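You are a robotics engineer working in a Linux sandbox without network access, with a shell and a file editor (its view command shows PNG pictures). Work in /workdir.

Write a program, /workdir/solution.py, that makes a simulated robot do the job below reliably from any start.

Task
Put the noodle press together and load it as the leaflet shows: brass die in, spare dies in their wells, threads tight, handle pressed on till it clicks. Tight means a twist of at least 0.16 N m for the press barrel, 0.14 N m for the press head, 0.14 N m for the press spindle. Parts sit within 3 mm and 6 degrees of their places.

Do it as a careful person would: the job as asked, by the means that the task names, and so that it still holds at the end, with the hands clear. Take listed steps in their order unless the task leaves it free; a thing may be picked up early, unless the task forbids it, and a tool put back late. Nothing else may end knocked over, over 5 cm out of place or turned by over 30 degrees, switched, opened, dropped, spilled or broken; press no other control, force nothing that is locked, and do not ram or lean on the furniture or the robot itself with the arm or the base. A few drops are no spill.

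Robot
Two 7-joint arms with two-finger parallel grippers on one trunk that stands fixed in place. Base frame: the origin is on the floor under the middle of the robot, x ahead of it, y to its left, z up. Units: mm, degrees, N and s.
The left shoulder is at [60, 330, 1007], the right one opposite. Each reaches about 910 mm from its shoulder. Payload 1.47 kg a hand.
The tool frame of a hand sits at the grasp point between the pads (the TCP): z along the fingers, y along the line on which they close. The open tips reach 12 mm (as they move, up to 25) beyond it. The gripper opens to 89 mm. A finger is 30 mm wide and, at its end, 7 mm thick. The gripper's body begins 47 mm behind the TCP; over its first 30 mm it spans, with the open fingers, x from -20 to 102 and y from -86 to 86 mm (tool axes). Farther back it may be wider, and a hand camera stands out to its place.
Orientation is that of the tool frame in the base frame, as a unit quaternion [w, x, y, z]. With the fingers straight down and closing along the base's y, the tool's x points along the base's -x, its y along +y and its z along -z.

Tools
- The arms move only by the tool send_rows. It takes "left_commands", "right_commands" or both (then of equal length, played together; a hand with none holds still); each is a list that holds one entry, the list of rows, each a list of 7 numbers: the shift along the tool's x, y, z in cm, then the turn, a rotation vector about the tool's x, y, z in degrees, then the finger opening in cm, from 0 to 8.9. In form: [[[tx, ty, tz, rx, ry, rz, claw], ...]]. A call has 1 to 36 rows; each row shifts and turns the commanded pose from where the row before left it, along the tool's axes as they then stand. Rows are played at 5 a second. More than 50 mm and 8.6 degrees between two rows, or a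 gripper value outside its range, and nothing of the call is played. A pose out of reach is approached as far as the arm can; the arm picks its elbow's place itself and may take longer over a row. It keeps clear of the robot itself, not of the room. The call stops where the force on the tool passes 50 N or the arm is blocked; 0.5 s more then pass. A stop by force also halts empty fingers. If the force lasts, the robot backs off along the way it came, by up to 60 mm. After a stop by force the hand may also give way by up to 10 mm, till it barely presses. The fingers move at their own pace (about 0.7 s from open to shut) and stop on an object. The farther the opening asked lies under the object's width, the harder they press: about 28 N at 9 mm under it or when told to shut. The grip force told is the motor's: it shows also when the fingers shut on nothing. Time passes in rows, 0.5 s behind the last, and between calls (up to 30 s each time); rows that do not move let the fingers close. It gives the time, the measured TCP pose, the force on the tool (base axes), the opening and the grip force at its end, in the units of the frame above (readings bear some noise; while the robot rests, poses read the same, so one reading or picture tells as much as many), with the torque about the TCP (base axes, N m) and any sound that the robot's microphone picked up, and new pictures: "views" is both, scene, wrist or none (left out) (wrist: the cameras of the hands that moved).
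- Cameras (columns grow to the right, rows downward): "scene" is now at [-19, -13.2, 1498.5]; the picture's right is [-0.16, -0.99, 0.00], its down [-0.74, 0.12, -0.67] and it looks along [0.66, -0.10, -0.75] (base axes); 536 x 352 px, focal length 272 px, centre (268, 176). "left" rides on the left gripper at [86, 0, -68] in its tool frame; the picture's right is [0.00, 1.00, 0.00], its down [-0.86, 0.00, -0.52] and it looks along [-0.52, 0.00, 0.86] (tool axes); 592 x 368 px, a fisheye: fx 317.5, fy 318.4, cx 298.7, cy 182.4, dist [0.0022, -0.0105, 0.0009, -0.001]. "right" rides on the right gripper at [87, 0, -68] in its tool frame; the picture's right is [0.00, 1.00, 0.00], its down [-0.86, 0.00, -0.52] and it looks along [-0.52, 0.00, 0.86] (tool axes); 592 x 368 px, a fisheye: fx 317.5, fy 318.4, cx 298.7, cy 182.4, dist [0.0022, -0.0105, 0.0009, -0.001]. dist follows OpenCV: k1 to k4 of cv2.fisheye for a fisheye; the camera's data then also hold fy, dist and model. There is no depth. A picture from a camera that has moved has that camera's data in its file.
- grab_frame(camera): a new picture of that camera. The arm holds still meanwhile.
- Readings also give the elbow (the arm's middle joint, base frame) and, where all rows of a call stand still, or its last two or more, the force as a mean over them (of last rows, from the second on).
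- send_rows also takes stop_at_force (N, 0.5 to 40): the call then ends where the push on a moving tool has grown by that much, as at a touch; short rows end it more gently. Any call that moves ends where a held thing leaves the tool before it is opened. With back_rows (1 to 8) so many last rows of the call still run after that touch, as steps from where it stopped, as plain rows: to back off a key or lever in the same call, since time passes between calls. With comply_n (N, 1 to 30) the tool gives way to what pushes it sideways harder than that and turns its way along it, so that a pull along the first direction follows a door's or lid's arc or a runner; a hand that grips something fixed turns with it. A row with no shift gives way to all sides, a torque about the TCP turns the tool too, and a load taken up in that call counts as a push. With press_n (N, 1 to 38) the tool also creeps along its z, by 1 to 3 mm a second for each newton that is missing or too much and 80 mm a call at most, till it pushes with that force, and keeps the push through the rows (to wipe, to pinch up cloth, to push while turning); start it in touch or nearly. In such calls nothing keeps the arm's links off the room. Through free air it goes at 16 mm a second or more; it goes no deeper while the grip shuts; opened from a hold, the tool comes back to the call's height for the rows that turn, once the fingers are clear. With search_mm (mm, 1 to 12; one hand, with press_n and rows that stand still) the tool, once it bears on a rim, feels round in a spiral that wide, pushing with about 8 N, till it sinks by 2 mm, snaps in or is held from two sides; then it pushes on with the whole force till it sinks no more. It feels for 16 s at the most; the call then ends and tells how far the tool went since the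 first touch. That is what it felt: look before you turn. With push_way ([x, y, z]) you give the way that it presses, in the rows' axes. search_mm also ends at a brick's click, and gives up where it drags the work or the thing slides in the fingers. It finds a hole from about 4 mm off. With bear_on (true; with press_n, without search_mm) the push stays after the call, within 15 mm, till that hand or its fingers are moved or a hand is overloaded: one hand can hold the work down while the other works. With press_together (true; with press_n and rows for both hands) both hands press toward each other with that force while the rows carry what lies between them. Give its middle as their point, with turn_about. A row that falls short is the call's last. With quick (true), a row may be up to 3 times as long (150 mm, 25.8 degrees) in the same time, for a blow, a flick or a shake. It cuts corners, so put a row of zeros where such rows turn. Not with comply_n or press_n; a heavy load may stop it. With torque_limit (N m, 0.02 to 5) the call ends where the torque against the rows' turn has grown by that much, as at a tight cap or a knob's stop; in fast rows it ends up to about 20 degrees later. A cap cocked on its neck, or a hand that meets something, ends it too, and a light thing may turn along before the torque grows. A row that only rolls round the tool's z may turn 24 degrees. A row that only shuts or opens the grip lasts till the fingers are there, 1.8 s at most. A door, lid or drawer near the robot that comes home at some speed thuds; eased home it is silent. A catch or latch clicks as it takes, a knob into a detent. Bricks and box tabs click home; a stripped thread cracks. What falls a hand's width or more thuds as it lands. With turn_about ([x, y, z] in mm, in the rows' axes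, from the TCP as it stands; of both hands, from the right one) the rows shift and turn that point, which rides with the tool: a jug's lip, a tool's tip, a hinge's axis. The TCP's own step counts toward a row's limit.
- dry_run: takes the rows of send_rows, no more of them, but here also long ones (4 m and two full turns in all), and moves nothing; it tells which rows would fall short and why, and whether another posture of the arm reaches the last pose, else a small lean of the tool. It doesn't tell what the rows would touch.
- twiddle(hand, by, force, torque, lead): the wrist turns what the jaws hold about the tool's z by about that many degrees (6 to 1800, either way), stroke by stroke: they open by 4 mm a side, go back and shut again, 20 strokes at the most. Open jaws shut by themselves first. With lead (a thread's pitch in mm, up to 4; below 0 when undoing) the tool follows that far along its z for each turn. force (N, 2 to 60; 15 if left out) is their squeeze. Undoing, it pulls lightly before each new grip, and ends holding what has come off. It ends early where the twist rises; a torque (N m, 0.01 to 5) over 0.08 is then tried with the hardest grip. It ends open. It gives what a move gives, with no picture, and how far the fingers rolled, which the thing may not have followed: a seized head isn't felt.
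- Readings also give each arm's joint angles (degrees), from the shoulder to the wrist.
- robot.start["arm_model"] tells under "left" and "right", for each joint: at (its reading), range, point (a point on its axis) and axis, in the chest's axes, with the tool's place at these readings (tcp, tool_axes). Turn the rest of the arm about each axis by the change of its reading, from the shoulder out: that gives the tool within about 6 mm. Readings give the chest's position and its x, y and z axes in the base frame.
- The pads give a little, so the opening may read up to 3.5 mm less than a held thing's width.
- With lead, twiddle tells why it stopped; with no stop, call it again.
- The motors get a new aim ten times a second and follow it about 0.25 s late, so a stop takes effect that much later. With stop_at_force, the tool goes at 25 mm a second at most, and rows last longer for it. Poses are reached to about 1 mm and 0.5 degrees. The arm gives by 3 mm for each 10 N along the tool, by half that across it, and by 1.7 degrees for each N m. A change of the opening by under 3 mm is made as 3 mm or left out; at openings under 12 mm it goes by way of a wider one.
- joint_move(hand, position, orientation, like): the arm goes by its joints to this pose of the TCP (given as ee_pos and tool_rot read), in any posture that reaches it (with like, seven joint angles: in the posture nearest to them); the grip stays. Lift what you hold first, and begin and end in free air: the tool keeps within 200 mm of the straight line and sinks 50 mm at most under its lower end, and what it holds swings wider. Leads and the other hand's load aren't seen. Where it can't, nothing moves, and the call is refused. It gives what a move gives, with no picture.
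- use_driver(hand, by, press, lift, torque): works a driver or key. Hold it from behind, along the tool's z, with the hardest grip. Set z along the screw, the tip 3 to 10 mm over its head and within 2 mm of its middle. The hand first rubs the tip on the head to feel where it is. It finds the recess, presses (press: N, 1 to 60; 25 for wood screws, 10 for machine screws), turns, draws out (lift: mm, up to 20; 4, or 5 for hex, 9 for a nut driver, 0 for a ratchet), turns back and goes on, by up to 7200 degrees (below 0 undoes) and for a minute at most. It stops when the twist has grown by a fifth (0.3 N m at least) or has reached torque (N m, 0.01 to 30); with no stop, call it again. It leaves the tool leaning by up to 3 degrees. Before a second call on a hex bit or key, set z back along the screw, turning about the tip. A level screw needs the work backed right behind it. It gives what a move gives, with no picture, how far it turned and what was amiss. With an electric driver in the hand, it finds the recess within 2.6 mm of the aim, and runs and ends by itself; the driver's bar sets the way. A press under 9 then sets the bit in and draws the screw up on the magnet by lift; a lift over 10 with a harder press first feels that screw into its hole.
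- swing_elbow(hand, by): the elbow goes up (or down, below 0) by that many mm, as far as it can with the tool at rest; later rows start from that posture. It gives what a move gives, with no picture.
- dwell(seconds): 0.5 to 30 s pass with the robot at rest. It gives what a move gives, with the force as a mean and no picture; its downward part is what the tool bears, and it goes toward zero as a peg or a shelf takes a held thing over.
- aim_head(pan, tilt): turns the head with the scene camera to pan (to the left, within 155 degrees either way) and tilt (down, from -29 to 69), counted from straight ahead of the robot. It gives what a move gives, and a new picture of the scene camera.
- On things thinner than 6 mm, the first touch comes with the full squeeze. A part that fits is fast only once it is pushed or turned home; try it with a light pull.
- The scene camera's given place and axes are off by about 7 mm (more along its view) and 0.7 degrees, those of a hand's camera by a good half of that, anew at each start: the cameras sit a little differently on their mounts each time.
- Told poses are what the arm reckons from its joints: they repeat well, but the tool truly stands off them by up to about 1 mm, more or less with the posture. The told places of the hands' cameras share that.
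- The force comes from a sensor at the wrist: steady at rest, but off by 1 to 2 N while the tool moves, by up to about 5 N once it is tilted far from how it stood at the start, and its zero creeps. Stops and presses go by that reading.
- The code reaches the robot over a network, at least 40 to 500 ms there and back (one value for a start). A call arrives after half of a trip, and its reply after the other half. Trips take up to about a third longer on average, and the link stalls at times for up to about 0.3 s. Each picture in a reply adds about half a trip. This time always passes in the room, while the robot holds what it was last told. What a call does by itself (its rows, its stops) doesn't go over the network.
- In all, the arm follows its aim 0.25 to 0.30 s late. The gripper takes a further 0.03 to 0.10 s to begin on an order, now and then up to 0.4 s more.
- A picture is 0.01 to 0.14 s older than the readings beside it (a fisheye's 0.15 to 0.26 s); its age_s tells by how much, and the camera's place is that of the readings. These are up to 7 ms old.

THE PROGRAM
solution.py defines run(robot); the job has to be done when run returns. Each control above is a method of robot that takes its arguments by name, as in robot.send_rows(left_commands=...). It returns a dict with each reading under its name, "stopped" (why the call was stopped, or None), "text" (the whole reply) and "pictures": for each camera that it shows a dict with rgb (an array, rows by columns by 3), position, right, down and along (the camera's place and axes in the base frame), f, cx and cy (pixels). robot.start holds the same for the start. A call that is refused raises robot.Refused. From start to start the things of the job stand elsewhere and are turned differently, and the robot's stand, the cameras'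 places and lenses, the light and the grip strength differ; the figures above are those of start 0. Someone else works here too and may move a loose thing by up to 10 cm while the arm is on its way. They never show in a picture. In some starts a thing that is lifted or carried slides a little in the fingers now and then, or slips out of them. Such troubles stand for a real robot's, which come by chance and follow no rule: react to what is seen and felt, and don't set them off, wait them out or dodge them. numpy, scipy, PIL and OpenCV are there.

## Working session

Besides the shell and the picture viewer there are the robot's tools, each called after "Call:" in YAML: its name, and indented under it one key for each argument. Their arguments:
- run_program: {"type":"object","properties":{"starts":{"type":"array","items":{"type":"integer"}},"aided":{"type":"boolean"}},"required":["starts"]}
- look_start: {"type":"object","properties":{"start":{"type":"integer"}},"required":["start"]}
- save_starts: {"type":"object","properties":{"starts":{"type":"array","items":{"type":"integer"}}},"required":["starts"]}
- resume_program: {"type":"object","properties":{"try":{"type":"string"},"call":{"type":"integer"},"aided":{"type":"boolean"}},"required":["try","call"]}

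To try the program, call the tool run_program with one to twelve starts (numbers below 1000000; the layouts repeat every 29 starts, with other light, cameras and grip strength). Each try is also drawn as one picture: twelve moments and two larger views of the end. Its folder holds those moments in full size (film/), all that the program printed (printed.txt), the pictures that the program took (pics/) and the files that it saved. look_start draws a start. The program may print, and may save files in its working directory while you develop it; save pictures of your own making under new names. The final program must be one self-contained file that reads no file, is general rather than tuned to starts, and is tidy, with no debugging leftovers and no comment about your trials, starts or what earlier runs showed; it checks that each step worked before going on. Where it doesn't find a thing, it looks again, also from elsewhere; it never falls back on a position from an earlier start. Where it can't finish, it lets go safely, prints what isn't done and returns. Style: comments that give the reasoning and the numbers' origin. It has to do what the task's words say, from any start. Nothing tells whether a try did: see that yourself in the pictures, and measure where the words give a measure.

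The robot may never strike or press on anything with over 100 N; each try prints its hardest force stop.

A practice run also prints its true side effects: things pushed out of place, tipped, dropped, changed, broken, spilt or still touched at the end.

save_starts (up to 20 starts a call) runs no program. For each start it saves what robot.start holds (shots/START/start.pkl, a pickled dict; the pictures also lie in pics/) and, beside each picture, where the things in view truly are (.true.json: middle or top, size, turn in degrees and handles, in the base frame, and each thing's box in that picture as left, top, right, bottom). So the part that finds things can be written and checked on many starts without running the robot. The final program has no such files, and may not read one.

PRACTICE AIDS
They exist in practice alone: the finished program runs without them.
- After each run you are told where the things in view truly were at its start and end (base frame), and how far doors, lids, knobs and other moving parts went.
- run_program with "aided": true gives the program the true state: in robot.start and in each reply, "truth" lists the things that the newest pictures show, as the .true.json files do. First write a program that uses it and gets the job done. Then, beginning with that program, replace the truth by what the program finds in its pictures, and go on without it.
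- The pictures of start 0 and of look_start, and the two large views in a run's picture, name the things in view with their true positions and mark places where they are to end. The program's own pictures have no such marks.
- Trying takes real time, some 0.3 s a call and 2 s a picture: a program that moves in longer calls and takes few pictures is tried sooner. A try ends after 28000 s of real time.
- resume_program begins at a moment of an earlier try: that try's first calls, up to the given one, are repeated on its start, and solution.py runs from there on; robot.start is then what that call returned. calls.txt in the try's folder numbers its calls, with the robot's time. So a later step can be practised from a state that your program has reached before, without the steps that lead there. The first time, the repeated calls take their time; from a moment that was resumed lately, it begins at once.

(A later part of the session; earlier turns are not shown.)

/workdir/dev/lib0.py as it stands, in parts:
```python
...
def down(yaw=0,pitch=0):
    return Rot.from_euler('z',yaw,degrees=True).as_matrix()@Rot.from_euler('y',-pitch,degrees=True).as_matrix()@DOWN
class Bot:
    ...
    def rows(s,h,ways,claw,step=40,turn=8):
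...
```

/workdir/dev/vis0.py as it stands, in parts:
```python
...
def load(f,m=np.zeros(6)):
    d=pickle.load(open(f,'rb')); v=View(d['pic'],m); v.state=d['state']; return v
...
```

View /tmp/m.png

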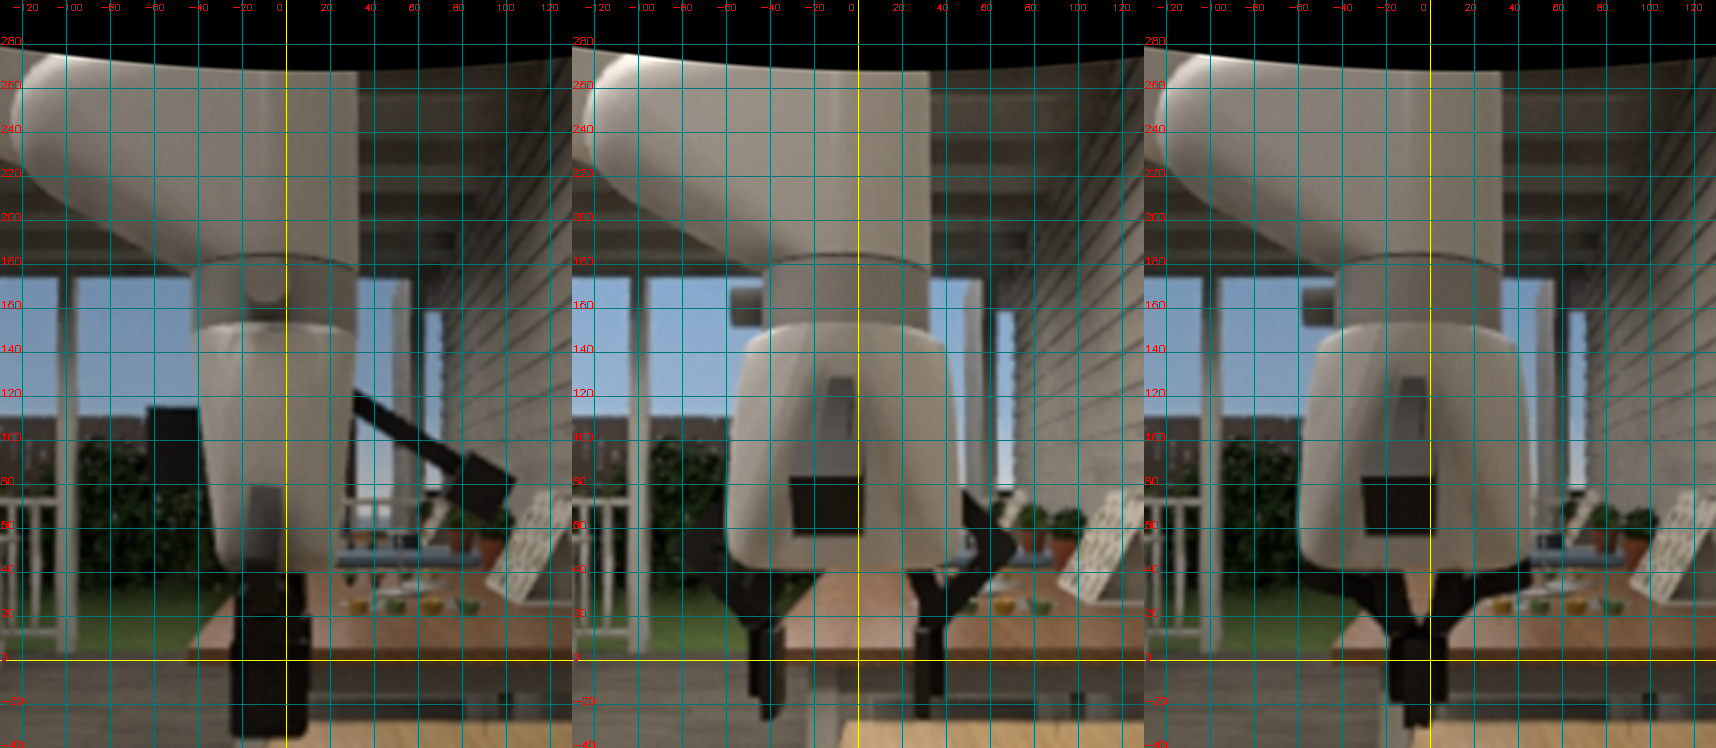

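```bash
cd /workdir; df -h . | tail -1; mkdir -p src; cat > src/a_head.py <<'E'
"""Assemble and load the noodle press in the order of its leaflet.

1 stand, 2 brass die, 3 barrel, 4 dough, 5 piston, 6 head, 7 spindle, 8 handle,
9 spare dies (seen from the label: black in the left well, silver in the right).

Every place is measured with the hand cameras, which are first calibrated on the
stand.  Units are mm, degrees, N and N m; heights count from the table top.
"""
from dataclasses import dataclass
from typing import NamedTuple

import cv2
import numpy as np
from scipy.optimize import least_squares
from scipy.spatial.transform import Rotation

UP = np.array([0.0, 0.0, 1.0])


class Trouble(Exception):
    """A step did not go as it should; it may be tried again."""


@dataclass(frozen=True)
class Part:
    radius: float       # of its widest ring
    height: float
    width: float        # between the pads
    low: float          # no finger may reach below this height over its foot
    rim: float          # height of the opening that its foot enters
    rest: float         # height of its foot when the hand has put it in
    home: float         # height of its foot in the finished press
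    pitch: float = 0    # of its right-hand thread
    tight: float = 0    # twist that the task asks for


# Sizes of the press.  `low` keeps the fingers off the rim that the part enters, off the head's
# disc and off the spindle's holder.  Dough and piston slide the rest of the way by themselves.
PARTS = {
    "brass die": Part(23, 18, 46, 6, 60, 55, 52),
    "barrel": Part(32, 90, 54, 52, 60, 58, 52, pitch=3, tight=0.16),
    "dough": Part(21.5, 44, 43, 24, 142, 121, 70),
    "piston": Part(23, 24, 46, 11, 142, 133, 114),
    "head": Part(31, 32, 34, 15.5, 142, 139, 133, pitch=3, tight=0.14),
    "spindle": Part(11, 76, 22, 43, 166, 158, 138, pitch=4, tight=0.14),
    "handle": Part(13, 20, 26, 3, 214, 203, 202),
    "black die": Part(23, 18, 46, 6, 14, 10, 10),
    "silver die": Part(23, 18, 46, 6, 14, 10, 10),
}
# In the stand's own axes: x away from the label side, y to the left.
WELLS = {"black die": (-12.0, 70.7), "silver die": (-12.0, -70.7)}
PLATE = (62.0, 102.0, 10.0)     # half depth, half length, height
BAR = 56.0                      # half length of the handle
HOLDER = (20.0, 26.0)           # radius and height of the cup that the spindle comes in


def unit(angle):
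    return np.array([np.cos(np.radians(angle)), np.sin(np.radians(angle)), 0.0])


def bearing(v):
    return np.degrees(np.arctan2(v[1], v[0]))


def wrap(angle, period=360):
    return (angle + period / 2) % period - period / 2


def turned(rotvec):
    return Rotation.from_rotvec(rotvec, degrees=True).as_matrix()


def rotvec(matrix):
    return Rotation.from_matrix(matrix).as_rotvec(degrees=True)


def tool(heading, lean):
    """Tool axes with a level closing line: the camera's side points to `heading`, and the
    fingertips are swung from straight down toward that side by `lean`."""
    ahead, c, s = unit(heading), np.cos(np.radians(lean)), np.sin(np.radians(lean))
    return np.column_stack([c * ahead + s * UP, unit(heading - 90), s * ahead - c * UP])


def tip(gap):
    """How far the fingertips reach beyond the TCP; they swing on parallel links."""
    return np.interp(gap, [0, 22, 36, 46, 56, 70, 89], [24.7, 25, 24.5, 23.6, 22, 18.7, 12.3])


class Pose(NamedTuple):
    p: np.ndarray
    heading: float
    lean: float

    @property
    def axes(self):
        return tool(self.heading, self.lean)

    def moved(self, shift):
        return self._replace(p=self.p + shift)

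    def toward(self, other, share):
        return Pose(*(a + (b - a) * share for a, b in zip(self, other)))


class Hold(NamedTuple):
    """How a part sits in the hand: it is upright when the tool leans by `lean`, and the middle
    of its foot is at `foot` in tool axes."""
    name: str
    lean: float
    foot: np.ndarray

    @classmethod
    def planned(cls, name, lean):
        part, s = PARTS[name], np.sin(np.radians(lean))
        # A leaning pad meets the part nearer to its low corner, which lengthens the contact.
        across = -np.clip((min(part.height - part.low, 30) / 2 + 9) * s, -9, 9)
        height = part.low + (15 - abs(across)) * abs(s)
        return cls(name, lean, np.array([across, 0, tip(part.width)]) - height * tool(0, lean)[2])

    def pose(self, foot, heading):
        """The tool's pose that stands the part upright with its foot at `foot`."""
        return Pose(foot - tool(heading, self.lean) @ self.foot, heading, self.lean)


E
cat > src/b_arm.py <<'E'
class Arm:
    # By the arm model the wrist lies 247 mm behind the TCP and 76 mm off the tool's axis, and is
    # at most 649 mm from the shoulder.  The last 15 mm are slow and soft, so they are not used.
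    STRETCH = 634
    ROLL = 155      # the last joint turns 175 degrees either way from the arm's own plane

    def __init__(self, robot, side):
        self.robot, self.side = robot, side
        self.sign = 1 if side == "left" else -1
        start = robot.start
        self.shoulder = (np.array(start["chest position"]) + np.array(start["chest axes"]).T
                         @ start["arm_model"][side]["point"][0])
        self.mount = np.zeros(6)    # the camera's shift and turn against its told place
        self.hold = None
        self.heard = []
        self.take(start)
        self.gap = self.read("finger_gap")
        self.sync()

    def take(self, reply):
        self.reply = reply
        if reply.get("heard"):
            self.heard.append(str(reply["heard"]))

    def read(self, key):
        return np.array(self.reply[f"{self.side}_{key}"], float)

    def measured(self):
        w, x, y, z = self.read("tool_rot")
        return self.read("ee_pos"), Rotation.from_quat([x, y, z, w]).as_matrix()

    def sync(self):
        """Count further rows from the measured pose, which cancels the arm's sag."""
        self.aim = self.measured()

    def radial(self, point):
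        return bearing(point - self.shoulder)

    def now(self):
        p, axes = self.measured()
        heading = self.radial(p) + wrap(bearing(axes[:, 1]) + 90 - self.radial(p))
        return Pose(p, heading, np.degrees(np.arctan2(axes[2, 0], -axes[2, 2])))

    def reaches(self, pose):
        z = pose.axes[:, 2]
        wrist = pose.p - 247 * z - self.shoulder
        stretch = np.hypot(wrist @ z, np.linalg.norm(np.cross(wrist, z)) - 76)
        return stretch <= self.STRETCH and abs(pose.heading - self.radial(pose.p)) <= self.ROLL

    def play(self, poses, gap=None, rest=0, **options):
        """One row for each pose, then `rest` still rows.  Returns why it stopped, or None."""
        self.gap = self.gap if gap is None else gap
        rows, (p, axes) = [], self.aim
        for pose in poses:
            # The robot rounds shifts to 0.1 mm; rounding here keeps that from adding up.
            shift = np.round(axes.T @ (pose.p - p), 1)
            turn = np.round(rotvec(axes.T @ pose.axes), 2)
            rows.append([*(shift / 10).tolist(), *turn.tolist(), float(self.gap) / 10])
            p, axes = p + axes @ shift, axes @ turned(turn)
        rows += [[0.0] * 6 + [float(self.gap) / 10]] * rest
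        self.aim = p, axes
        for first in range(0, len(rows), 36):
            commands = {f"{self.side}_commands": [rows[first:first + 36]]}
            self.take(self.robot.send_rows(**commands, **options))
            if self.reply["stopped"]:
                self.sync()
                break
        return self.reply["stopped"]

    def aimed(self):
        p, axes = self.aim
        near = self.now().heading
        return Pose(p, near + wrap(bearing(axes[:, 1]) + 90 - near),
                    np.degrees(np.arctan2(axes[2, 0], -axes[2, 2])))

    @staticmethod
    def between(ways, step):
        """Poses along `ways` that are at most `step` mm and 7.5 degrees apart."""
        poses = []
        for a, b in zip(ways, ways[1:]):
            angle = np.hypot(b.heading - a.heading, b.lean - a.lean)
            count = int(np.ceil(max(np.linalg.norm(b.p - a.p) / step, angle / 7.5, 1e-6)))
            poses += [a.toward(b, (i + 1) / count) for i in range(count)]
        return poses

    def move(self, *ways, step=35, rest=1, **options):
        return self.play(self.between([self.aimed(), *ways], step), rest=rest, **options)

    def go(self, *ways, **options):
        """A move through free air, which has to arrive."""
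        stopped = self.move(*ways, **options)
        off = np.linalg.norm(self.measured()[0] - ways[-1].p)
        self.sync()
        if stopped or off > 6:
            raise Trouble(f"the {self.side} hand did not arrive ({stopped or f'{off:.0f} mm off'})")

    def settle(self, pose):
        """Take out what the last move left, down to the joints' dead band."""
        for _ in range(2):
            self.sync()
            if np.linalg.norm(self.aim[0] - pose.p) > 0.5:
                self.move(pose)

    def grip(self, gap):
        self.play([], gap=gap, rest=3)
        return float(self.read("finger_gap"))

    def unwind(self, pose):
        """Go by the joints, into the posture with the elbow up and the last joint mid-range."""
        x, y, z, w = Rotation.from_matrix(pose.axes).as_quat().tolist()
        radial = float(self.radial(pose.p))
        like = [-self.sign * radial, 35, 0, 90, 0, 55, self.sign * (pose.heading - radial)]
        self.take(self.robot.joint_move(hand=self.side, position=pose.p.tolist(),
                                        orientation=[w, x, y, z], like=[float(a) for a in like]))
        self.sync()

    def twist(self, axis):
        """Torque on the tool about the upright line through `axis`."""
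        lever = (self.read("ee_pos") - axis) / 1000
        return self.read("torque")[2] + np.cross(lever, self.read("mean force"))[2]

    def look(self, tag=""):
        return View(self, self.robot.grab_frame(camera=self.side)["pictures"][self.side])


def hand_balls(gap):
    """The hand as balls (x, y, z, radius) in tool axes: fingers, links, body, camera, wrist."""
    half, end = gap / 2, tip(gap)
    side = [(x, half + r, end - back, r) for x in (-11.5, 0, 11.5)
            for back, r in ((3.5, 3.5), (14, 6), (26, 6), (38, 7))]
    side += [(0, half + 18, end - 55, 15), (0, max(half + 32, 46), -54, 16)]
    side += [(0, 26, z, r) for z, r in ((-76, 30), (-105, 34), (-130, 37))]
    middle = [(-40, 0, -101, 28), (93, 0, -82, 21), (60, 0, -110, 14), (0, 0, -172, 52),
              (0, 0, -210, 55), (0, 0, -255, 85)]
    return np.array(side + [(x, -y, z, r) for x, y, z, r in side] + middle, float)


def load_balls(hold):
    """A held part as balls in tool axes."""
    part, (ahead, left, up) = PARTS[hold.name], tool(0, hold.lean)
    if hold.name == "handle":
        return np.array([[*(hold.foot + 10 * up + s * ahead), 11] for s in range(-46, 47, 23)])
    ring = [(part.radius - 5) * (c * ahead + s * left) for c, s, _ in map(unit, range(0, 360, 45))]
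    return np.array([[*(hold.foot + h * up + r), 5] for r in ring for h in (5, part.height - 5)])


class Bench:
    """What is known of the table: the things on it and how far the press has grown."""

    def __init__(self):
        self.table = 735.0      # only the first guess; the fit on the stand measures it
        self.axis = None        # x, y of the stand's middle
        self.yaw = 0.0          # of the stand's own x
        self.loose = {}         # part -> x, y, and the direction of the handle's bar
        self.holder = None
        self.leaflet = None     # the ends of its lower front edge, right one first
        self.done = []

    def point(self, xy, height=0.0):
        return np.array([xy[0], xy[1], self.table + height])

    def target(self, name, height):
        x, y = WELLS.get(name, (0, 0))
        return self.point(self.axis, height) + x * unit(self.yaw) + y * unit(self.yaw + 90)

    def posts(self, skip):
        """Everything round as upright cylinders (x, y, radius, top)."""
        posts = [(*self.axis, 42, 52), (*self.axis, 28, 60)] if self.axis is not None else []
        for name in self.done:
            part = PARTS[name]
            radius = BAR if name == "handle" else part.radius
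            posts.append((*self.target(name, 0)[:2], radius, part.home + part.height))
        for name, (x, y, way) in self.loose.items():
            for s in (range(-46, 47, 23) if name == "handle" else [0]):
                if name != skip:
                    posts.append((*((x, y) + s * unit(way)[:2]), PARTS[name].radius, PARTS[name].height))
        if self.holder is not None and skip != "spindle":
            posts.append((*self.holder, *HOLDER))
        return np.array(posts).reshape(-1, 4)

    def clearance(self, pose, balls, skip=None):
        """The least distance from these balls to anything on the table but `skip`."""
        centre, radius = pose.p + balls[:, :3] @ pose.axes.T, balls[:, 3]
        height, posts = centre[:, 2] - self.table, self.posts(skip)
        beside = np.linalg.norm(centre[:, None, :2] - posts[:, :2], axis=2) - posts[:, 2]
        over = height[:, None] - posts[:, 3]
        if self.axis is not None:
            local = np.abs((centre - self.point(self.axis)) @ turned(self.yaw * UP))
            beside = np.c_[beside, (local[:, :2] - PLATE[:2]).max(1)]
            over = np.c_[over, height - PLATE[2] - 4]
        gaps = np.where((beside > 0) & (over > 0), np.hypot(beside, over), np.maximum(beside, over))
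        if self.leaflet is not None:
            # The card is a tent, 265 mm high, whose front leans back by 20 degrees.
            a, b = map(self.point, self.leaflet)
            way = bearing(b - a)
            along, front = (centre - a) @ unit(way), (centre - a) @ unit(way + 90)
            gaps = np.c_[gaps, np.max([0.94 * front + 0.34 * height, -along,
                                       along - np.linalg.norm(b - a), height - 265], axis=0)]
        # The wrist's bulk is no concern for the table, but the low camera and the links are.
        upper = radius > 10
        return min((gaps.min(1, initial=999) - radius).min(), (height - radius)[upper].min(initial=999))


E
cat > src/d_job.py <<'E'
class Plan(NamedTuple):
    arm: Arm
    hold: Hold
    take: float         # heading at the pick
    opening: float
    put: float          # heading at the press
    sweep: float        # how far the hand turns there, clockwise from `put`


class Job:
    CARRY = 110         # over the barrel, the tallest loose thing, wherever it has been put

    def __init__(self, robot):
        self.bench = Bench()
        self.arms = [Arm(robot, "left"), Arm(robot, "right")]
        self.eyes = Eyes(self.bench)
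        self.twists = {}
        self.busy = None

    # ---- moving about ----

    def home(self, arm):
        return Pose(self.bench.point((540, arm.sign * 420), 240), 0.0, 20.0)

    def use(self, arm):
        """Only one arm is over the work at a time."""
        if self.busy not in (None, arm):
            self.park(self.busy)
        self.busy = arm

    def park(self, arm):
        self.travel(arm, self.home(arm))
        if np.abs(arm.read("joint angles")[[2, 4]]).max() > 40:
            arm.unwind(self.home(arm))

    def travel(self, arm, goal, gap=None):
        """Up, across and down, as low as clears everything."""
        balls = hand_balls(max(arm.gap, gap or 0) if arm.hold is None else PARTS[arm.hold.name].width)
        if arm.hold is not None:
            balls = np.vstack([balls, load_balls(arm.hold)])
        skip = arm.hold and arm.hold.name
        start = arm.now()

        def raised(pose, height):
            lowest = (pose.p[2] + balls[:, :3] @ pose.axes[2] - balls[:, 3]).min()
            pose = pose.moved(max(0, self.bench.table + height - lowest) * UP)
            for _ in range(40):     # the reach shrinks with height: draw in as far as needed
                if arm.reaches(pose):
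                    break
                pose = pose.moved(-5 * unit(arm.radial(pose.p)))
            return pose

        def room(pose):
            return self.bench.clearance(pose, balls, skip)

        for height in range(self.CARRY, 330, 20):
            up, over = raised(start, height), raised(goal, height)
            legs = [([start, up], min(15, room(start) - 2)), ([up, over], 18),
                    ([over, goal], min(15, room(goal) - 2))]
            if all(room(pose) >= need for ways, need in legs for pose in arm.between(ways, 15)):
                ways = [way for way, last in zip((up, over, goal), (start, up, over))
                        if way is goal or np.abs(np.r_[way.p - last.p, way.heading - last.heading,
                                                       way.lean - last.lean]).max() > 1]
                return arm.go(*ways, gap=gap, rest=2)
        raise Trouble(f"no free way for the {arm.side} hand")

    def viewpoint(self, arm, point, distance, swing=0, lean=20):
        """A pose that has `point` a little above the middle of the picture, off the fingers."""
        for more in range(0, 50, 5):
            heading = arm.radial(point) + swing
            axes = tool(heading, lean + more)
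            camera = point - distance * axes @ (-0.45, 0, 0.89)
            pose = Pose(camera - axes @ (86, 0, -68), heading, lean + more)
            if arm.reaches(pose) and self.bench.clearance(pose, hand_balls(89)) > 20:
                return pose
        return None

    # ---- finding things ----

    def survey(self):
        """Both cameras look down on their halves of the table."""
        views = []
        for arm in self.arms:
            self.use(arm)
            for y in (350, 190, 30):
                pose = Pose(self.bench.point((600, arm.sign * y - 50), 265), 0.0, 38.0)
                self.travel(arm, pose, gap=89)
                views.append(arm.look("survey"))
        self.eyes.scan(views)

    def calibrate(self, arm):
        """Views of the stand from several sides and heights fix the camera's true mounting."""
        self.use(arm)
        views = []
        for distance, swing, lean in ((300, 0, 15), (240, 60, 25), (220, 20, 45), (215, 0, 15), (240, -60, 25)):
            pose = self.viewpoint(arm, self.bench.point(self.bench.axis, 10), distance, swing, lean)
            if pose is not None:
                self.travel(arm, pose, gap=60)
                views.append(arm.look("calibrate"))
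        self.eyes.calibrate(arm, views)

    # ---- planning ----

    def put_headings(self, arm, hold):
        """(cost, first heading, sweep) for the work at the press, or None."""
        part, bench = PARTS[hold.name], self.bench
        balls = hand_balls(part.width + 12)
        radial = arm.radial(bench.target(hold.name, 0))
        if hold.name in WELLS:
            # The wrist has to lean away from the tall press, so the camera's side faces outward.
            outward = radial + wrap(bench.yaw + 90 * np.sign(WELLS[hold.name][1]) - radial)
            options = [(abs(off) / 5, outward + off, 0) for off in range(-50, 51, 10)]
        elif part.pitch:
            options = [((120 - sweep) / 8, radial + sweep / 2, sweep) for sweep in (120, 100, 80)]
        elif hold.name == "handle":
            options = [(0, radial + 52, 104)]   # a square comes round every 90 degrees
        else:
            options = [(abs(off) / 5, radial + off, 0) for off in (0, 20, -20)]
        for option in sorted(options):
            _, first, sweep = option
            poses = [hold.pose(bench.target(hold.name, height), first - turn)
                     for turn in {0, sweep / 2, sweep} for height in (part.rest, part.rim + 20)]
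            # The fingers are meant to come close to the press; the rest of the hand is not.
            if all(arm.reaches(pose) and bench.clearance(pose, balls[balls[:, 3] > 10], hold.name) > 12
                   and (hold.name not in WELLS or bench.clearance(pose, balls[balls[:, 2] < 15], hold.name) > 3)
                   for pose in poses):
                return option
        return None

    def take_headings(self, arm, hold, near):
        """(cost, heading, opening) for the pick, or None.  Headings close to `near` are liked."""
        part, (x, y, way) = PARTS[hold.name], self.bench.loose[hold.name]
        foot = self.bench.point((x, y))
        radial = arm.radial(foot)
        if hold.name == "handle":
            # Jaws that close askew swing the bar into line, which lets a far one be reached.
            options = [(abs(skew) + abs(heading + skew - radial) / 20, heading + skew,
                        min(89, 46 + 0.9 * abs(skew)))
                       for heading in (radial + wrap(way - radial), radial + wrap(way + 180 - radial))
                       for skew in range(-40, 41, 10)]
        else:
            options = [(abs(off - near) / 8, radial + off, part.width + 16) for off in range(-150, 151, 10)]
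        best = None
        for cost, heading, opening in sorted(options):
            if best is not None and cost >= best[0]:
                break
            pose = hold.pose(foot, heading)
            poses = [pose, pose.moved((part.height - part.low + 15) * UP)]
            if all(map(arm.reaches, poses)):
                room = min(self.bench.clearance(at, hand_balls(opening), hold.name) for at in poses)
                cost += 2 * max(0, 14 - room)
                if room > 3 and (best is None or cost < best[0]):
                    best = cost, heading, opening
        return best

    def plan(self, name):
        """The hand, lean and headings that serve both at the pick and at the press.  The far
        places are only reached with a leaning tool, and a part keeps its lean in the hand."""
        best = (np.inf, None)
        for arm in self.arms:
            across = max(0, -arm.sign * (self.bench.loose[name][1] - self.bench.axis[1]))
            for size in range(10, 56, 3):
                cost = size + across / 10
                if cost >= best[0]:
                    break
                hold = Hold.planned(name, -size if name in WELLS else size)
                put = self.put_headings(arm, hold)
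                if put is None:
                    continue
                near = put[1] - arm.radial(self.bench.target(name, 0)) if name in WELLS else 0
                take = self.take_headings(arm, hold, near)
                if take is not None and cost + put[0] + take[0] < best[0]:
                    best = cost + put[0] + take[0], Plan(arm, hold, *take[1:], *put[1:])
        if best[1] is None:
            raise Trouble(f"no way to grip the {name}")
        return best[1]

    # ---- picking and placing ----

    def pick(self, name):
        part, bench = PARTS[name], self.bench
        arm = self.plan(name).arm
        self.use(arm)
        pose = self.viewpoint(arm, bench.point(bench.loose[name]), 260)
        self.travel(arm, pose, gap=89)
        self.eyes.scan([arm.look("find " + name)])
        plan = self.plan(name)
        arm = plan.arm
        self.use(arm)
        rise = (part.height - part.low + 15) * UP
        self.travel(arm, plan.hold.pose(bench.point(bench.loose[name]), plan.take).moved(rise), gap=plan.opening)
        self.eyes.locate(arm.look("hover " + name), name)
        pose = plan.hold.pose(bench.point(bench.loose[name]), plan.take)
        if arm.move(pose.moved(rise * 0.8), pose, step=5, stop_at_force=6):
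            raise Trouble(f"the fingers met something on their way down to the {name}")
        arm.settle(pose)
        # Rigid parts get the full squeeze.  Dough dents from 7 N; 5 mm under its width is 3 N.
        width = arm.grip(part.width - 5 if name == "dough" else 0)
        note("gripped", arm, name, width)
        arm.look("gripped " + name)
        p, axes = arm.measured()
        foot = axes.T @ (bench.point(bench.loose[name]) - p)
        arm.hold = Hold(name, arm.now().lean, foot * (1, 0, 1))
        arm.go(pose.moved(max(rise[2], HOLDER[1] + 10 if name == "spindle" else 0) * UP), step=8, rest=2)
        note("lifted", arm, name)
        arm.look("lifted " + name)
        del bench.loose[name]
        return plan

    def bring(self, plan):
        """Carry the part to just over its opening, checking both on the way."""
        arm, name, bench = plan.arm, plan.hold.name, self.bench
        part = PARTS[name]
        back = 0 if name in WELLS else 45
        self.travel(arm, arm.hold.pose(bench.target(name, part.rim + 25), plan.put).moved(-back * unit(plan.put)))
        view = arm.look("bring " + name)
        self.eyes.refit(view)
        arm.hold = self.eyes.in_hand(view, arm.hold)
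        arm.go(*(arm.hold.pose(bench.target(name, part.rim + over), plan.put) for over in (18, 6)), step=20, rest=2)
        arm.settle(arm.hold.pose(bench.target(name, part.rim + 6), plan.put))
        arm.look("over " + name)

    def foot_height(self, arm):
        p, axes = arm.measured()
        return (p + axes @ arm.hold.foot)[2] - self.bench.table

    def lower(self, plan, height, force=4):
        """Let the part down until it touches or its foot is at `height`; tells where it is."""
        arm = plan.arm
        goal = arm.hold.pose(self.bench.target(plan.hold.name, height), arm.aimed().heading)
        arm.move(goal, step=1.5, stop_at_force=force)
        note("lowered", arm, plan.hold.name, self.foot_height(arm))
        return self.foot_height(arm)

    def let_go(self, arm):
        name, part = arm.hold.name, PARTS[arm.hold.name]
        arm.grip(part.width + 12)
        arm.hold = None
        arm.sync()
        arm.go(arm.now().moved((part.height - part.low + 12) * UP), step=12, rest=2)
        arm.look("done " + name)

    def set_in(self, name):
        part = PARTS[name]
        plan = self.pick(name)
        self.bring(plan)
        height = self.lower(plan, part.rest - (3 if name in WELLS else 0))
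        self.let_go(plan.arm)

    # ---- threads ----

    def arc(self, arm, height, headings, pitch=0):
        """Poses that turn the held part about the press's axis and follow its thread down."""
        return [arm.hold.pose(self.bench.target("", height - pitch * (headings[0] - heading) / 360), heading)
                for heading in headings[1:]]

    @staticmethod
    def spaced(first, last, step):
        return np.linspace(first, last, int(np.ceil(abs(last - first) / step)) + 1)

    def regrip(self, plan, height):
        """Open, swing back to the start of a stroke and close; tells the torque reading's zero."""
        arm = plan.arm
        arm.grip(PARTS[plan.hold.name].width + 12)
        arm.sync()
        arm.play(self.arc(arm, height, self.spaced(arm.now().heading, plan.put + 0.01, 7.5)), rest=2)
        arm.sync()
        zero = arm.twist(self.bench.target("", 0))
        arm.move(arm.hold.pose(self.bench.target("", height), plan.put), rest=0, gap=arm.gap)
        arm.grip(0)
        return zero

    def screw_on(self, name):
        part = PARTS[name]
        plan = self.pick(name)
        arm = plan.arm
        self.bring(plan)
        height = self.lower(plan, part.rest - 5) - 1.5
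        turned_by = 0
        while turned_by < 360 * (part.rest - part.home) / part.pitch + 400:
            headings = self.spaced(plan.put, plan.put - plan.sweep, 7)
            stopped = arm.play(self.arc(arm, height, headings, part.pitch), torque_limit=0.13)
            angle = plan.put - arm.now().heading
            turned_by += angle
            height -= part.pitch * angle / 360
            note("stroke", arm, name, turned_by, self.foot_height(arm), height)
            zero = self.regrip(plan, height)
            note("regrip", arm, name, zero)
            if stopped and turned_by > 360:
                break
        twists = []
        for heading in self.spaced(plan.put, plan.put - 70, 5)[1:]:
            arm.play(self.arc(arm, height, [0, heading]), rest=3)
            twists.append(arm.twist(self.bench.target("", 0)) - zero)
            if twists[-1] > 1.9 * part.tight:
                break
        note("tight", arm, name, np.round(twists, 3))
        self.twists[name] = max(twists)
        self.let_go(arm)

    # ---- handle ----

    def fit_handle(self, name):
        part = PARTS[name]
        plan = self.pick(name)
        arm = plan.arm
        self.bring(plan)
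        height = self.lower(plan, part.rest - 4, force=3)
        for heading in self.spaced(plan.put, plan.put - plan.sweep, 4)[1:]:
            if self.foot_height(arm) < height - 1.5 or height < part.rim - 6:
                break
            arm.play(self.arc(arm, height - 3, [0, heading]), rest=2)
            note("feel", arm, name, self.foot_height(arm), arm.twist(self.bench.target("", 0)))
        self.lower(plan, part.rest - 4, force=6)
        self.let_go(arm)
        self.click(plan)

    def click(self, plan):
        """The pads slide on the hub at about 20 N, so the shut fingertips push on its top."""
        arm, lean = plan.arm, plan.hold.lean
        top = self.bench.target("", PARTS["handle"].rest + PARTS["handle"].height)
        heading = arm.radial(top)
        pose = Pose(top - tool(heading, lean) @ (-15, 0, tip(0)), heading, lean)
        arm.go(pose.moved(12 * UP), gap=0, rest=3)
        arm.move(pose.moved(-6 * UP), step=1.5, stop_at_force=4)
        note("touch", arm, "handle", arm.now().p - pose.p)
        for _ in range(14):
            force = arm.read("mean force" if f"{arm.side}_mean force" in arm.reply else "contact_force")
            arm.move(arm.aimed().moved(force * (0.3, 0.3, 0) - 3 * UP), rest=3)
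            note("push", arm, "handle")
            if any("snap" in sound for sound in arm.heard) or arm.read("mean force")[2] > 40:
                break
        arm.move(pose.moved(15 * UP), step=10)
        arm.sync()

    # ---- the whole job ----

    def work(self):
        for arm in self.arms:
            arm.unwind(self.home(arm))
        self.survey()
        for arm in self.arms[::-1]:
            self.calibrate(arm)
        for name, part in PARTS.items():
            step = self.screw_on if part.pitch else self.fit_handle if name == "handle" else self.set_in
            step(name)
            self.bench.done.append(name)
        pose = self.viewpoint(self.busy, self.bench.target("", 60), 330)
        if pose:
            self.travel(self.busy, pose, gap=89)
            self.busy.look("end")
        self.park(self.busy)


def run(robot):
    Job(robot).work()
E
cat > src/dev_aided.py <<'E'
import pickle
np.set_printoptions(suppress=True, precision=2, linewidth=200)
LONG = {"stand": "noodle press stand", "barrel": "press barrel", "dough": "dough roll", "piston": "press piston",
        "head": "press head", "spindle": "press spindle", "handle": "press handle"}
SHORT = {v: k for k, v in LONG.items()}
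TRUE = {}
COUNT = [0]


class View:
    def __init__(self, arm, pic):
        self.arm, self.pic = arm, pic


def _look(self, tag=""):
    r = self.robot.grab_frame(camera=self.side)
    pic = r["pictures"][self.side]
    truth = {SHORT.get(t["name"], t["name"]): t for t in r.get("truth", [])}
    TRUE.update(truth)
    COUNT[0] += 1
    f = f"v{COUNT[0]:03d}_{self.side[0]}_{tag.replace(' ', '_')}"
    cv2.imwrite(f + ".png", pic["rgb"][..., ::-1])
    pickle.dump(dict(pic={k: v for k, v in pic.items() if k != "rgb"}, truth=truth, known=dict(TRUE), side=self.side, tag=tag,
                     tcp=self.measured(), gap=float(self.read("finger_gap")), hold=self.hold and tuple(self.hold),
                     done=list(JOB[0].bench.done), mount=self.mount), open(f + ".pkl", "wb"))
    name = tag.partition(" ")[2]
    if name in truth:
        t = truth[name]
        extra = ""
        if self.hold is not None:
            p, axes = self.measured()
            c = p + axes @ (self.hold.foot + PARTS[name].height / 2 * tool(0, self.hold.lean)[2])
            extra = f"true-believed {np.array(t['centre']) - c}"
        print(f"   {f} TRUE {t['centre']} yaw {t['yaw']} tilt {t['tilt']} {t['foot_top_z']} {extra}")
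    v = View(self, pic)
    v.truth = truth
    return v


Arm.look = _look
JOB = []
_init = Job.__init__


def _job_init(self, robot):
    JOB.append(self)
    TRUE.update({SHORT.get(t["name"], t["name"]): t for t in robot.start.get("truth", [])})
    _init(self, robot)


Job.__init__ = _job_init


def note(tag, arm, name, *more):
    r = arm.reply
    print(f"{tag} {name} t{r['t']:.0f} {arm.side[0]} h{arm.now().heading:.0f} l{arm.now().lean:.0f} d{arm.measured()[0] - arm.aim[0]} "
          f"F{arm.read('contact_force')} Tz{arm.read('torque')[2]} g{arm.read('finger_gap')}/{arm.read('finger_force')}",
          *[np.round(m, 3) for m in more], (r["stopped"] or "")[:70], r.get("heard") or "")
E
cat > src/dev_truth.py <<'E'
class Eyes:
    def __init__(self, bench):
        self.bench = bench

    def scan(self, views):
        b = self.bench
        for n, t in TRUE.items():
            c = np.array(t["centre"])
            if n in PARTS and n not in b.done:
                if n in b.loose and np.hypot(*(c[:2] - b.loose[n][:2])) > 3: print("MOVED", n, b.loose[n], c)
                b.loose[n] = np.array([c[0], c[1], t["yaw"]])
            if n == "spindle" and b.holder is None: b.holder = c[:2]
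            if n == "stand": b.axis, b.yaw = c[:2], t["yaw"] + 90
            if n == "leaflet":
                way = t["yaw"] + 180
                b.leaflet = [(c + 96.5 * unit(way + 90) + s * 210 * unit(way))[:2] for s in (-1, 1)]

    def calibrate(self, arm, views): pass

    def locate(self, view, name): self.scan([])

    def refit(self, view):
        t = TRUE["stand"]
        self.bench.axis, self.bench.yaw = np.array(t["centre"][:2]), t["yaw"] + 90

    def in_hand(self, view, hold):
        t = view.truth.get(hold.name)
        if t is None: raise Trouble("held part not seen")
        p, axes = view.arm.measured()
        foot = axes.T @ (np.array(t["centre"]) - p) - PARTS[hold.name].height / 2 * tool(0, hold.lean)[2]
        if np.linalg.norm(foot - hold.foot) > 15: raise Trouble("dropped")
        if np.linalg.norm(foot - hold.foot) > 2:
            print("SLID", foot - hold.foot)
            return hold._replace(foot=foot * (1, 0, 1))
        return hold
E
cat > build.sh <<'E'
#!/bin/bash
# usage: build.sh truth|dev|final
cd /workdir
case $1 in
 truth) cat src/a_head.py src/b_arm.py src/dev_truth.py src/d_job.py src/dev_aided.py > solution.py;;
esac
python3 -m py_compile solution.py
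E
chmod +x build.sh; ./build.sh truth
cat > dev/plan_test.py <<'E'
import sys,pickle,time; sys.path.insert(0,'/workdir')
from solution import *
L=pickle.load(open('/workdir/dev/layouts.pkl','rb'))
class R: pass
for i in range(29):
    r=R(); r.start=pickle.load(open(f'/workdir/shots/{i}/start.pkl','rb'))
    JOB.clear(); TRUE.clear(); j=Job(r); TRUE.update({SHORT.get(k,k):v for k,v in L[i].items()}); j.eyes.scan([])
    out=[]; t0=time.time()
    for n in PARTS:
        try:
            p=j.plan(n); rad=p.arm.radial(j.bench.point(j.bench.loose[n]))
            out.append(f"{n[:3]} {p.arm.side[0]}{p.hold.lean:+d} {p.take-rad:+4.0f} {p.sweep or round(p.put-p.arm.radial(j.bench.target(n,0)))}"+(f" o{p.opening:.0f}" if n=='handle' else ''))
        except Trouble as e: out.append(n+' FAIL')
        del j.bench.loose[n]; j.bench.done.append(n)
    print(i,' | '.join(out),round(time.time()-t0,1))
print(j.arms[0].shoulder,j.arms[1].shoulder)
E
python3 dev/plan_test.py
```

```text
/dev/vda        252G  1.7G   80G   3% /
0 bra l+16   +0 0 | bar l+25   +0 80 | dou r+10   +0 0 | pis r+10   +0 0 | hea l+25   +0 80 | spi r+16   +0 80 | han r+19  +69 104 o46 | bla l-34 +120 118 | sil r-34 -100 -105 0.2
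1 bra l+10   +0 0 | bar l+34   +0 120 | dou r+10   +0 0 | pis r+10   +0 0 | hea l+13   +0 80 | spi r+10   +0 100 | han r+10  +70 104 o46 | bla l-34 +120 125 | sil r-34 -100 -101 0.2
2 bra l+10  -10 0 | bar l+13   +0 80 | dou r+10   +0 0 | pis r+10   +0 0 | hea l+16   +0 80 | spi r+10   +0 120 | han r+10  +78 104 o46 | bla l-34 +120 124 | sil r-34 -100 -101 0.2
3 bra l+10   +0 0 | bar l+13   +0 80 | dou r+10   +0 0 | pis r+10   +0 0 | hea l+22   +0 100 | spi r+10   +0 100 | han r+10  +88 104 o46 | bla l-34 +110 111 | sil r-34 -110 -114 0.2
4 bra l+10   +0 0 | bar l+13   +0 80 | dou r+10   +0 0 | pis r+10   +0 0 | hea l+16   +0 80 | spi r+10   +0 120 | han r+10  -78 104 o46 | bla l-34 +120 122 | sil r-34 -100 -103 0.2
5 bra l+16   +0 0 | bar l+22   +0 80 | dou r+10   +0 0 | pis r+10   +0 0 | hea l+25   +0 80 | spi r+16   +0 80 | han r+19  +78 104 o46 | bla l-34 +130 125 | sil r-34 -100 -98 0.2
6 bra r+10   +0 0 | bar l+28   +0 80 | dou r+13   +0 0 | pis r+13   +0 0 | hea l+28   +0 80 | spi r+22   +0 80 | han r+28  +89 104 o46 | bla l-34 +110 115 | sil r-34 -130 -108 0.1
7 bra l+16   +0 0 | bar l+25   +0 80 | dou r+10   +0 0 | pis r+10   +0 0 | hea l+28   +0 80 | spi r+19   +0 80 | han r+22  -67 104 o46 | bla l-34 +130 129 | sil r-34 -100 -104 0.2
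8 bra l+16   +0 0 | bar l+25   +0 80 | dou r+10   +0 0 | pis r+10   +0 0 | hea l+28   +0 80 | spi r+16   +0 100 | han r+19  +83 104 o46 | bla l-34 +110 113 | sil r-34 -110 -110 0.2
9 bra l+16   +0 0 | bar l+22   +0 80 | dou r+10   +0 0 | pis r+10   +0 0 | hea l+25   +0 80 | spi r+16   +0 80 | han r+22  -74 104 o46 | bla l-34 +120 125 | sil r-34 -100 -98 0.2
10 bra l+10   +0 0 | bar l+16   +0 80 | dou r+10   +0 0 | pis r+10   +0 0 | hea l+19   +0 80 | spi r+13   +0 100 | han r+16  +59 104 o46 | bla l-34 +140 137 | sil r-34 -100 -98 0.2
11 bra l+10   +0 0 | bar l+13   +0 100 | dou r+10   +0 0 | pis r+10   +0 0 | hea l+16   +0 100 | spi r+10   +0 120 | han r+28  -58 104 o55 | bla l-34 +130 128 | sil r-34 -100 -98 0.2
12 bra l+10   +0 0 | bar l+13   +0 80 | dou r+10   +0 0 | pis r+10   +0 0 | hea l+16   +0 80 | spi r+10   +0 100 | han r+13  +66 104 o46 | bla l-34 +130 128 | sil r-34 -100 -98 0.2
13 bra l+16   +0 0 | bar l+25   +0 80 | dou r+10   +0 0 | pis r+10   +0 0 | hea l+25   +0 80 | spi r+16   +0 80 | han r+19  +70 104 o46 | bla l-34 +120 119 | sil r-34 -100 -104 0.2
14 bra l+10  -10 0 | bar l+25   +0 120 | dou r+10   +0 0 | pis r+10   +0 0 | hea l+13   +0 80 | spi r+10   +0 120 | han r+25  +67 104 o64 | bla l-34 +100 104 | sil r-34 -120 -122 0.2
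15 bra r+10   +0 0 | bar l+25   +0 80 | dou r+16   +0 0 | pis r+16   +0 0 | hea l+28   +0 80 | spi r+25   +0 80 | han r+31  +74 104 o46 | bla l-34 +120 115 | sil r-34 -110 -107 0.2
16 bra l+10   +0 0 | bar l+13   +0 80 | dou r+10   +0 0 | pis r+10   +0 0 | hea l+16   +0 80 | spi r+10   +0 80 | han r+28  +66 104 o64 | bla l-34 +110 113 | sil r-34 -110 -112 0.2
17 bra l+10   +0 0 | bar l+10   +0 100 | dou r+10   +0 0 | pis r+10   +0 0 | hea l+13   +0 100 | spi r+10   +0 120 | han r+19  +54 104 o46 | bla l-34 +110 108 | sil r-34 -120 -118 0.2
18 bra l+10   +0 0 | bar l+34   +0 120 | dou r+10   +0 0 | pis r+10   +0 0 | hea l+10   +0 80 | spi r+10   +0 120 | han r+10  +89 104 o46 | bla l-34 +110 110 | sil r-34 -120 -116 0.2
19 bra l+10   +0 0 | bar l+13   +0 100 | dou r+10   +0 0 | pis r+10   +0 0 | hea l+16   +0 80 | spi r+10   +0 120 | han r+10  -80 104 o46 | bla l-34 +100 102 | sil r-34 -130 -134 0.2
20 bra l+10   +0 0 | bar l+34   +0 120 | dou r+10   +0 0 | pis r+10   +0 0 | hea l+19   +0 80 | spi r+13   +0 80 | han r+16  -77 104 o55 | bla l-34 +120 121 | sil r-34 -100 -103 0.2
21 bra r+13   +0 0 | bar l+34   +0 80 | dou r+19   +0 0 | pis r+16   +0 0 | hea l+37   +0 80 | spi r+28   +0 80 | han r+34  -88 104 o46 | bla l-34 +130 130 | sil r-34 -110 -111 0.2
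22 bra l+13   +0 0 | bar l+19   +0 80 | dou r+10   +0 0 | pis r+10   +0 0 | hea l+19   +0 80 | spi r+10   +0 100 | han r+10  -66 104 o46 | bla l-34 +120 120 | sil r-34 -110 -105 0.2
23 bra l+13   +0 0 | bar l+19   +0 80 | dou r+10   +0 0 | pis r+10   +0 0 | hea l+22   +0 80 | spi r+13   +0 80 | han r+19  -80 104 o46 | bla l-34 +130 129 | sil r-34  -90 -95 0.2
24 bra l+10   +0 0 | bar l+28   +0 120 | dou r+10   +0 0 | pis r+10   +0 0 | hea l+16   +0 120 | spi r+10   +0 120 | han r+10  -87 104 o46 | bla l-34 +120 116 | sil r-34 -110 -111 0.2
25 bra l+13   +0 0 | bar l+19   +0 80 | dou r+10   +0 0 | pis r+10   +0 0 | hea l+22   +0 80 | spi r+13   +0 80 | han r+49  +45 104 o82 | bla l-34 +110 113 | sil r-34 -110 -111 0.2
26 bra r+10   +0 0 | bar l+28   +0 80 | dou r+13   +0 0 | pis r+13   +0 0 | hea l+28   +0 80 | spi r+22   +0 80 | han r+28  -75 104 o46 | bla l-34 +120 121 | sil r-34 -100 -101 0.2
27 bra l+10  -20 0 | bar l+13   +0 80 | dou r+10   +0 0 | pis r+10   +0 0 | hea l+28   +0 120 | spi r+10   +0 100 | han r+40  +47 104 o64 | bla l-34 +140 138 | sil r-34  -90 -88 0.2
28 bra l+10   +0 0 | bar l+16   +0 80 | dou r+10   +0 0 | pis r+10   +0 0 | hea l+25   +0 100 | spi r+10   +0 80 | han r+37  +53 104 o73 | bla l-34 +120 116 | sil r-34 -150 -108 0.2
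[  60.23  329.88 1007.1 ] [  59.97 -330.12 1007.1 ]
```

```bash
cd /workdir; python3 - <<'E'
s=open('src/b_arm.py').read()
a=s.index("    def posts(self, skip):"); b=s.index("    def clearance(")
s=s[:a]+'''    def posts(self, skip):
        """Everything round as upright cylinders (x, y, radius, foot, top)."""
        posts = [(*self.axis, 42, 0, 52), (*self.axis, 28, 0, 60)] if self.axis is not None else []
        for name in self.done:
            part = PARTS[name]
            radius = BAR if name == "handle" else part.radius
            posts.append((*self.target(name, 0)[:2], radius, part.home, part.home + part.height))
        for name, (x, y, way) in self.loose.items():
            part = PARTS[name]
            if name != skip:
                posts += [(*((x, y) + along * unit(way)[:2]), part.radius, 0, part.height)
                          for along in (range(-46, 47, 23) if name == "handle" else [0])]
        if self.holder is not None and skip != "spindle":
            posts.append((*self.holder, HOLDER[0], 0, HOLDER[1]))
        return np.array(posts).reshape(-1, 5)

'''+s[b:]
s=s.replace("over = height[:, None] - posts[:, 3]","over = np.maximum(height[:, None] - posts[:, 4], posts[:, 3] - height[:, None])")
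s=s.replace("middle = [(-40, 0, -101, 28), (93, 0, -82, 21), (60, 0, -110, 14), (0, 0, -172, 52),\n              (0, 0, -210, 55), (0, 0, -255, 85)]",
"side += [(-45, 10, -92, 14), (-45, 10, -112, 14), (0, 14, -172, 40)]\n    middle = [(93, 0, -82, 21), (60, 0, -110, 14), (0, 0, -205, 48), (0, 0, -255, 70)]")
open('src/b_arm.py','w').write(s)
s=open('src/d_job.py').read()
s=s.replace("""        arm, lean = plan.arm, plan.hold.lean
        top = self.bench.target("", PARTS["handle"].rest + PARTS["handle"].height)
        heading = arm.radial(top)
        pose = Pose(top - tool(heading, lean) @ (-15, 0, tip(0)), heading, lean)
""","""        arm = plan.arm
        top = self.bench.target("", PARTS["handle"].rest + PARTS["handle"].height)
        heading = arm.radial(top)
        for lean in range(8, 50, 2):    # leaning, they touch with their low edge
            pose = Pose(top - tool(heading, lean) @ (-14, 0, tip(0)), heading, lean)
            if arm.reaches(pose.moved(15 * UP)):
                break
""")
open('src/d_job.py','w').write(s)
E
./build.sh truth; python3 dev/plan_test.py | cut -d'|' -f7- | head -8
```

```text
 han r+19  +69 104 o46 | bla l-25 +120 118 | sil r-25 -100 -105 0.2
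 han r+10  +70 104 o46 | bla l-25 +120 125 | sil r-25 -100 -101 0.2
 han r+10  +78 104 o46 | bla l-25 +120 124 | sil r-25 -100 -101 0.2
 han r+10  +88 104 o46 | bla l-25 +110 111 | sil r-25 -110 -114 0.2
 han r+10  -78 104 o46 | bla l-25 +120 122 | sil r-25 -100 -103 0.2
 han r+19  +78 104 o46 | bla l-25 +130 125 | sil r-25 -100 -98 0.2
 han r+28  +89 104 o46 | bla l-25 +110 115 | sil r-25 -140 -108 0.1
 han r+22  -67 104 o46 | bla l-25 +130 129 | sil r-25  -90 -94 0.2
```

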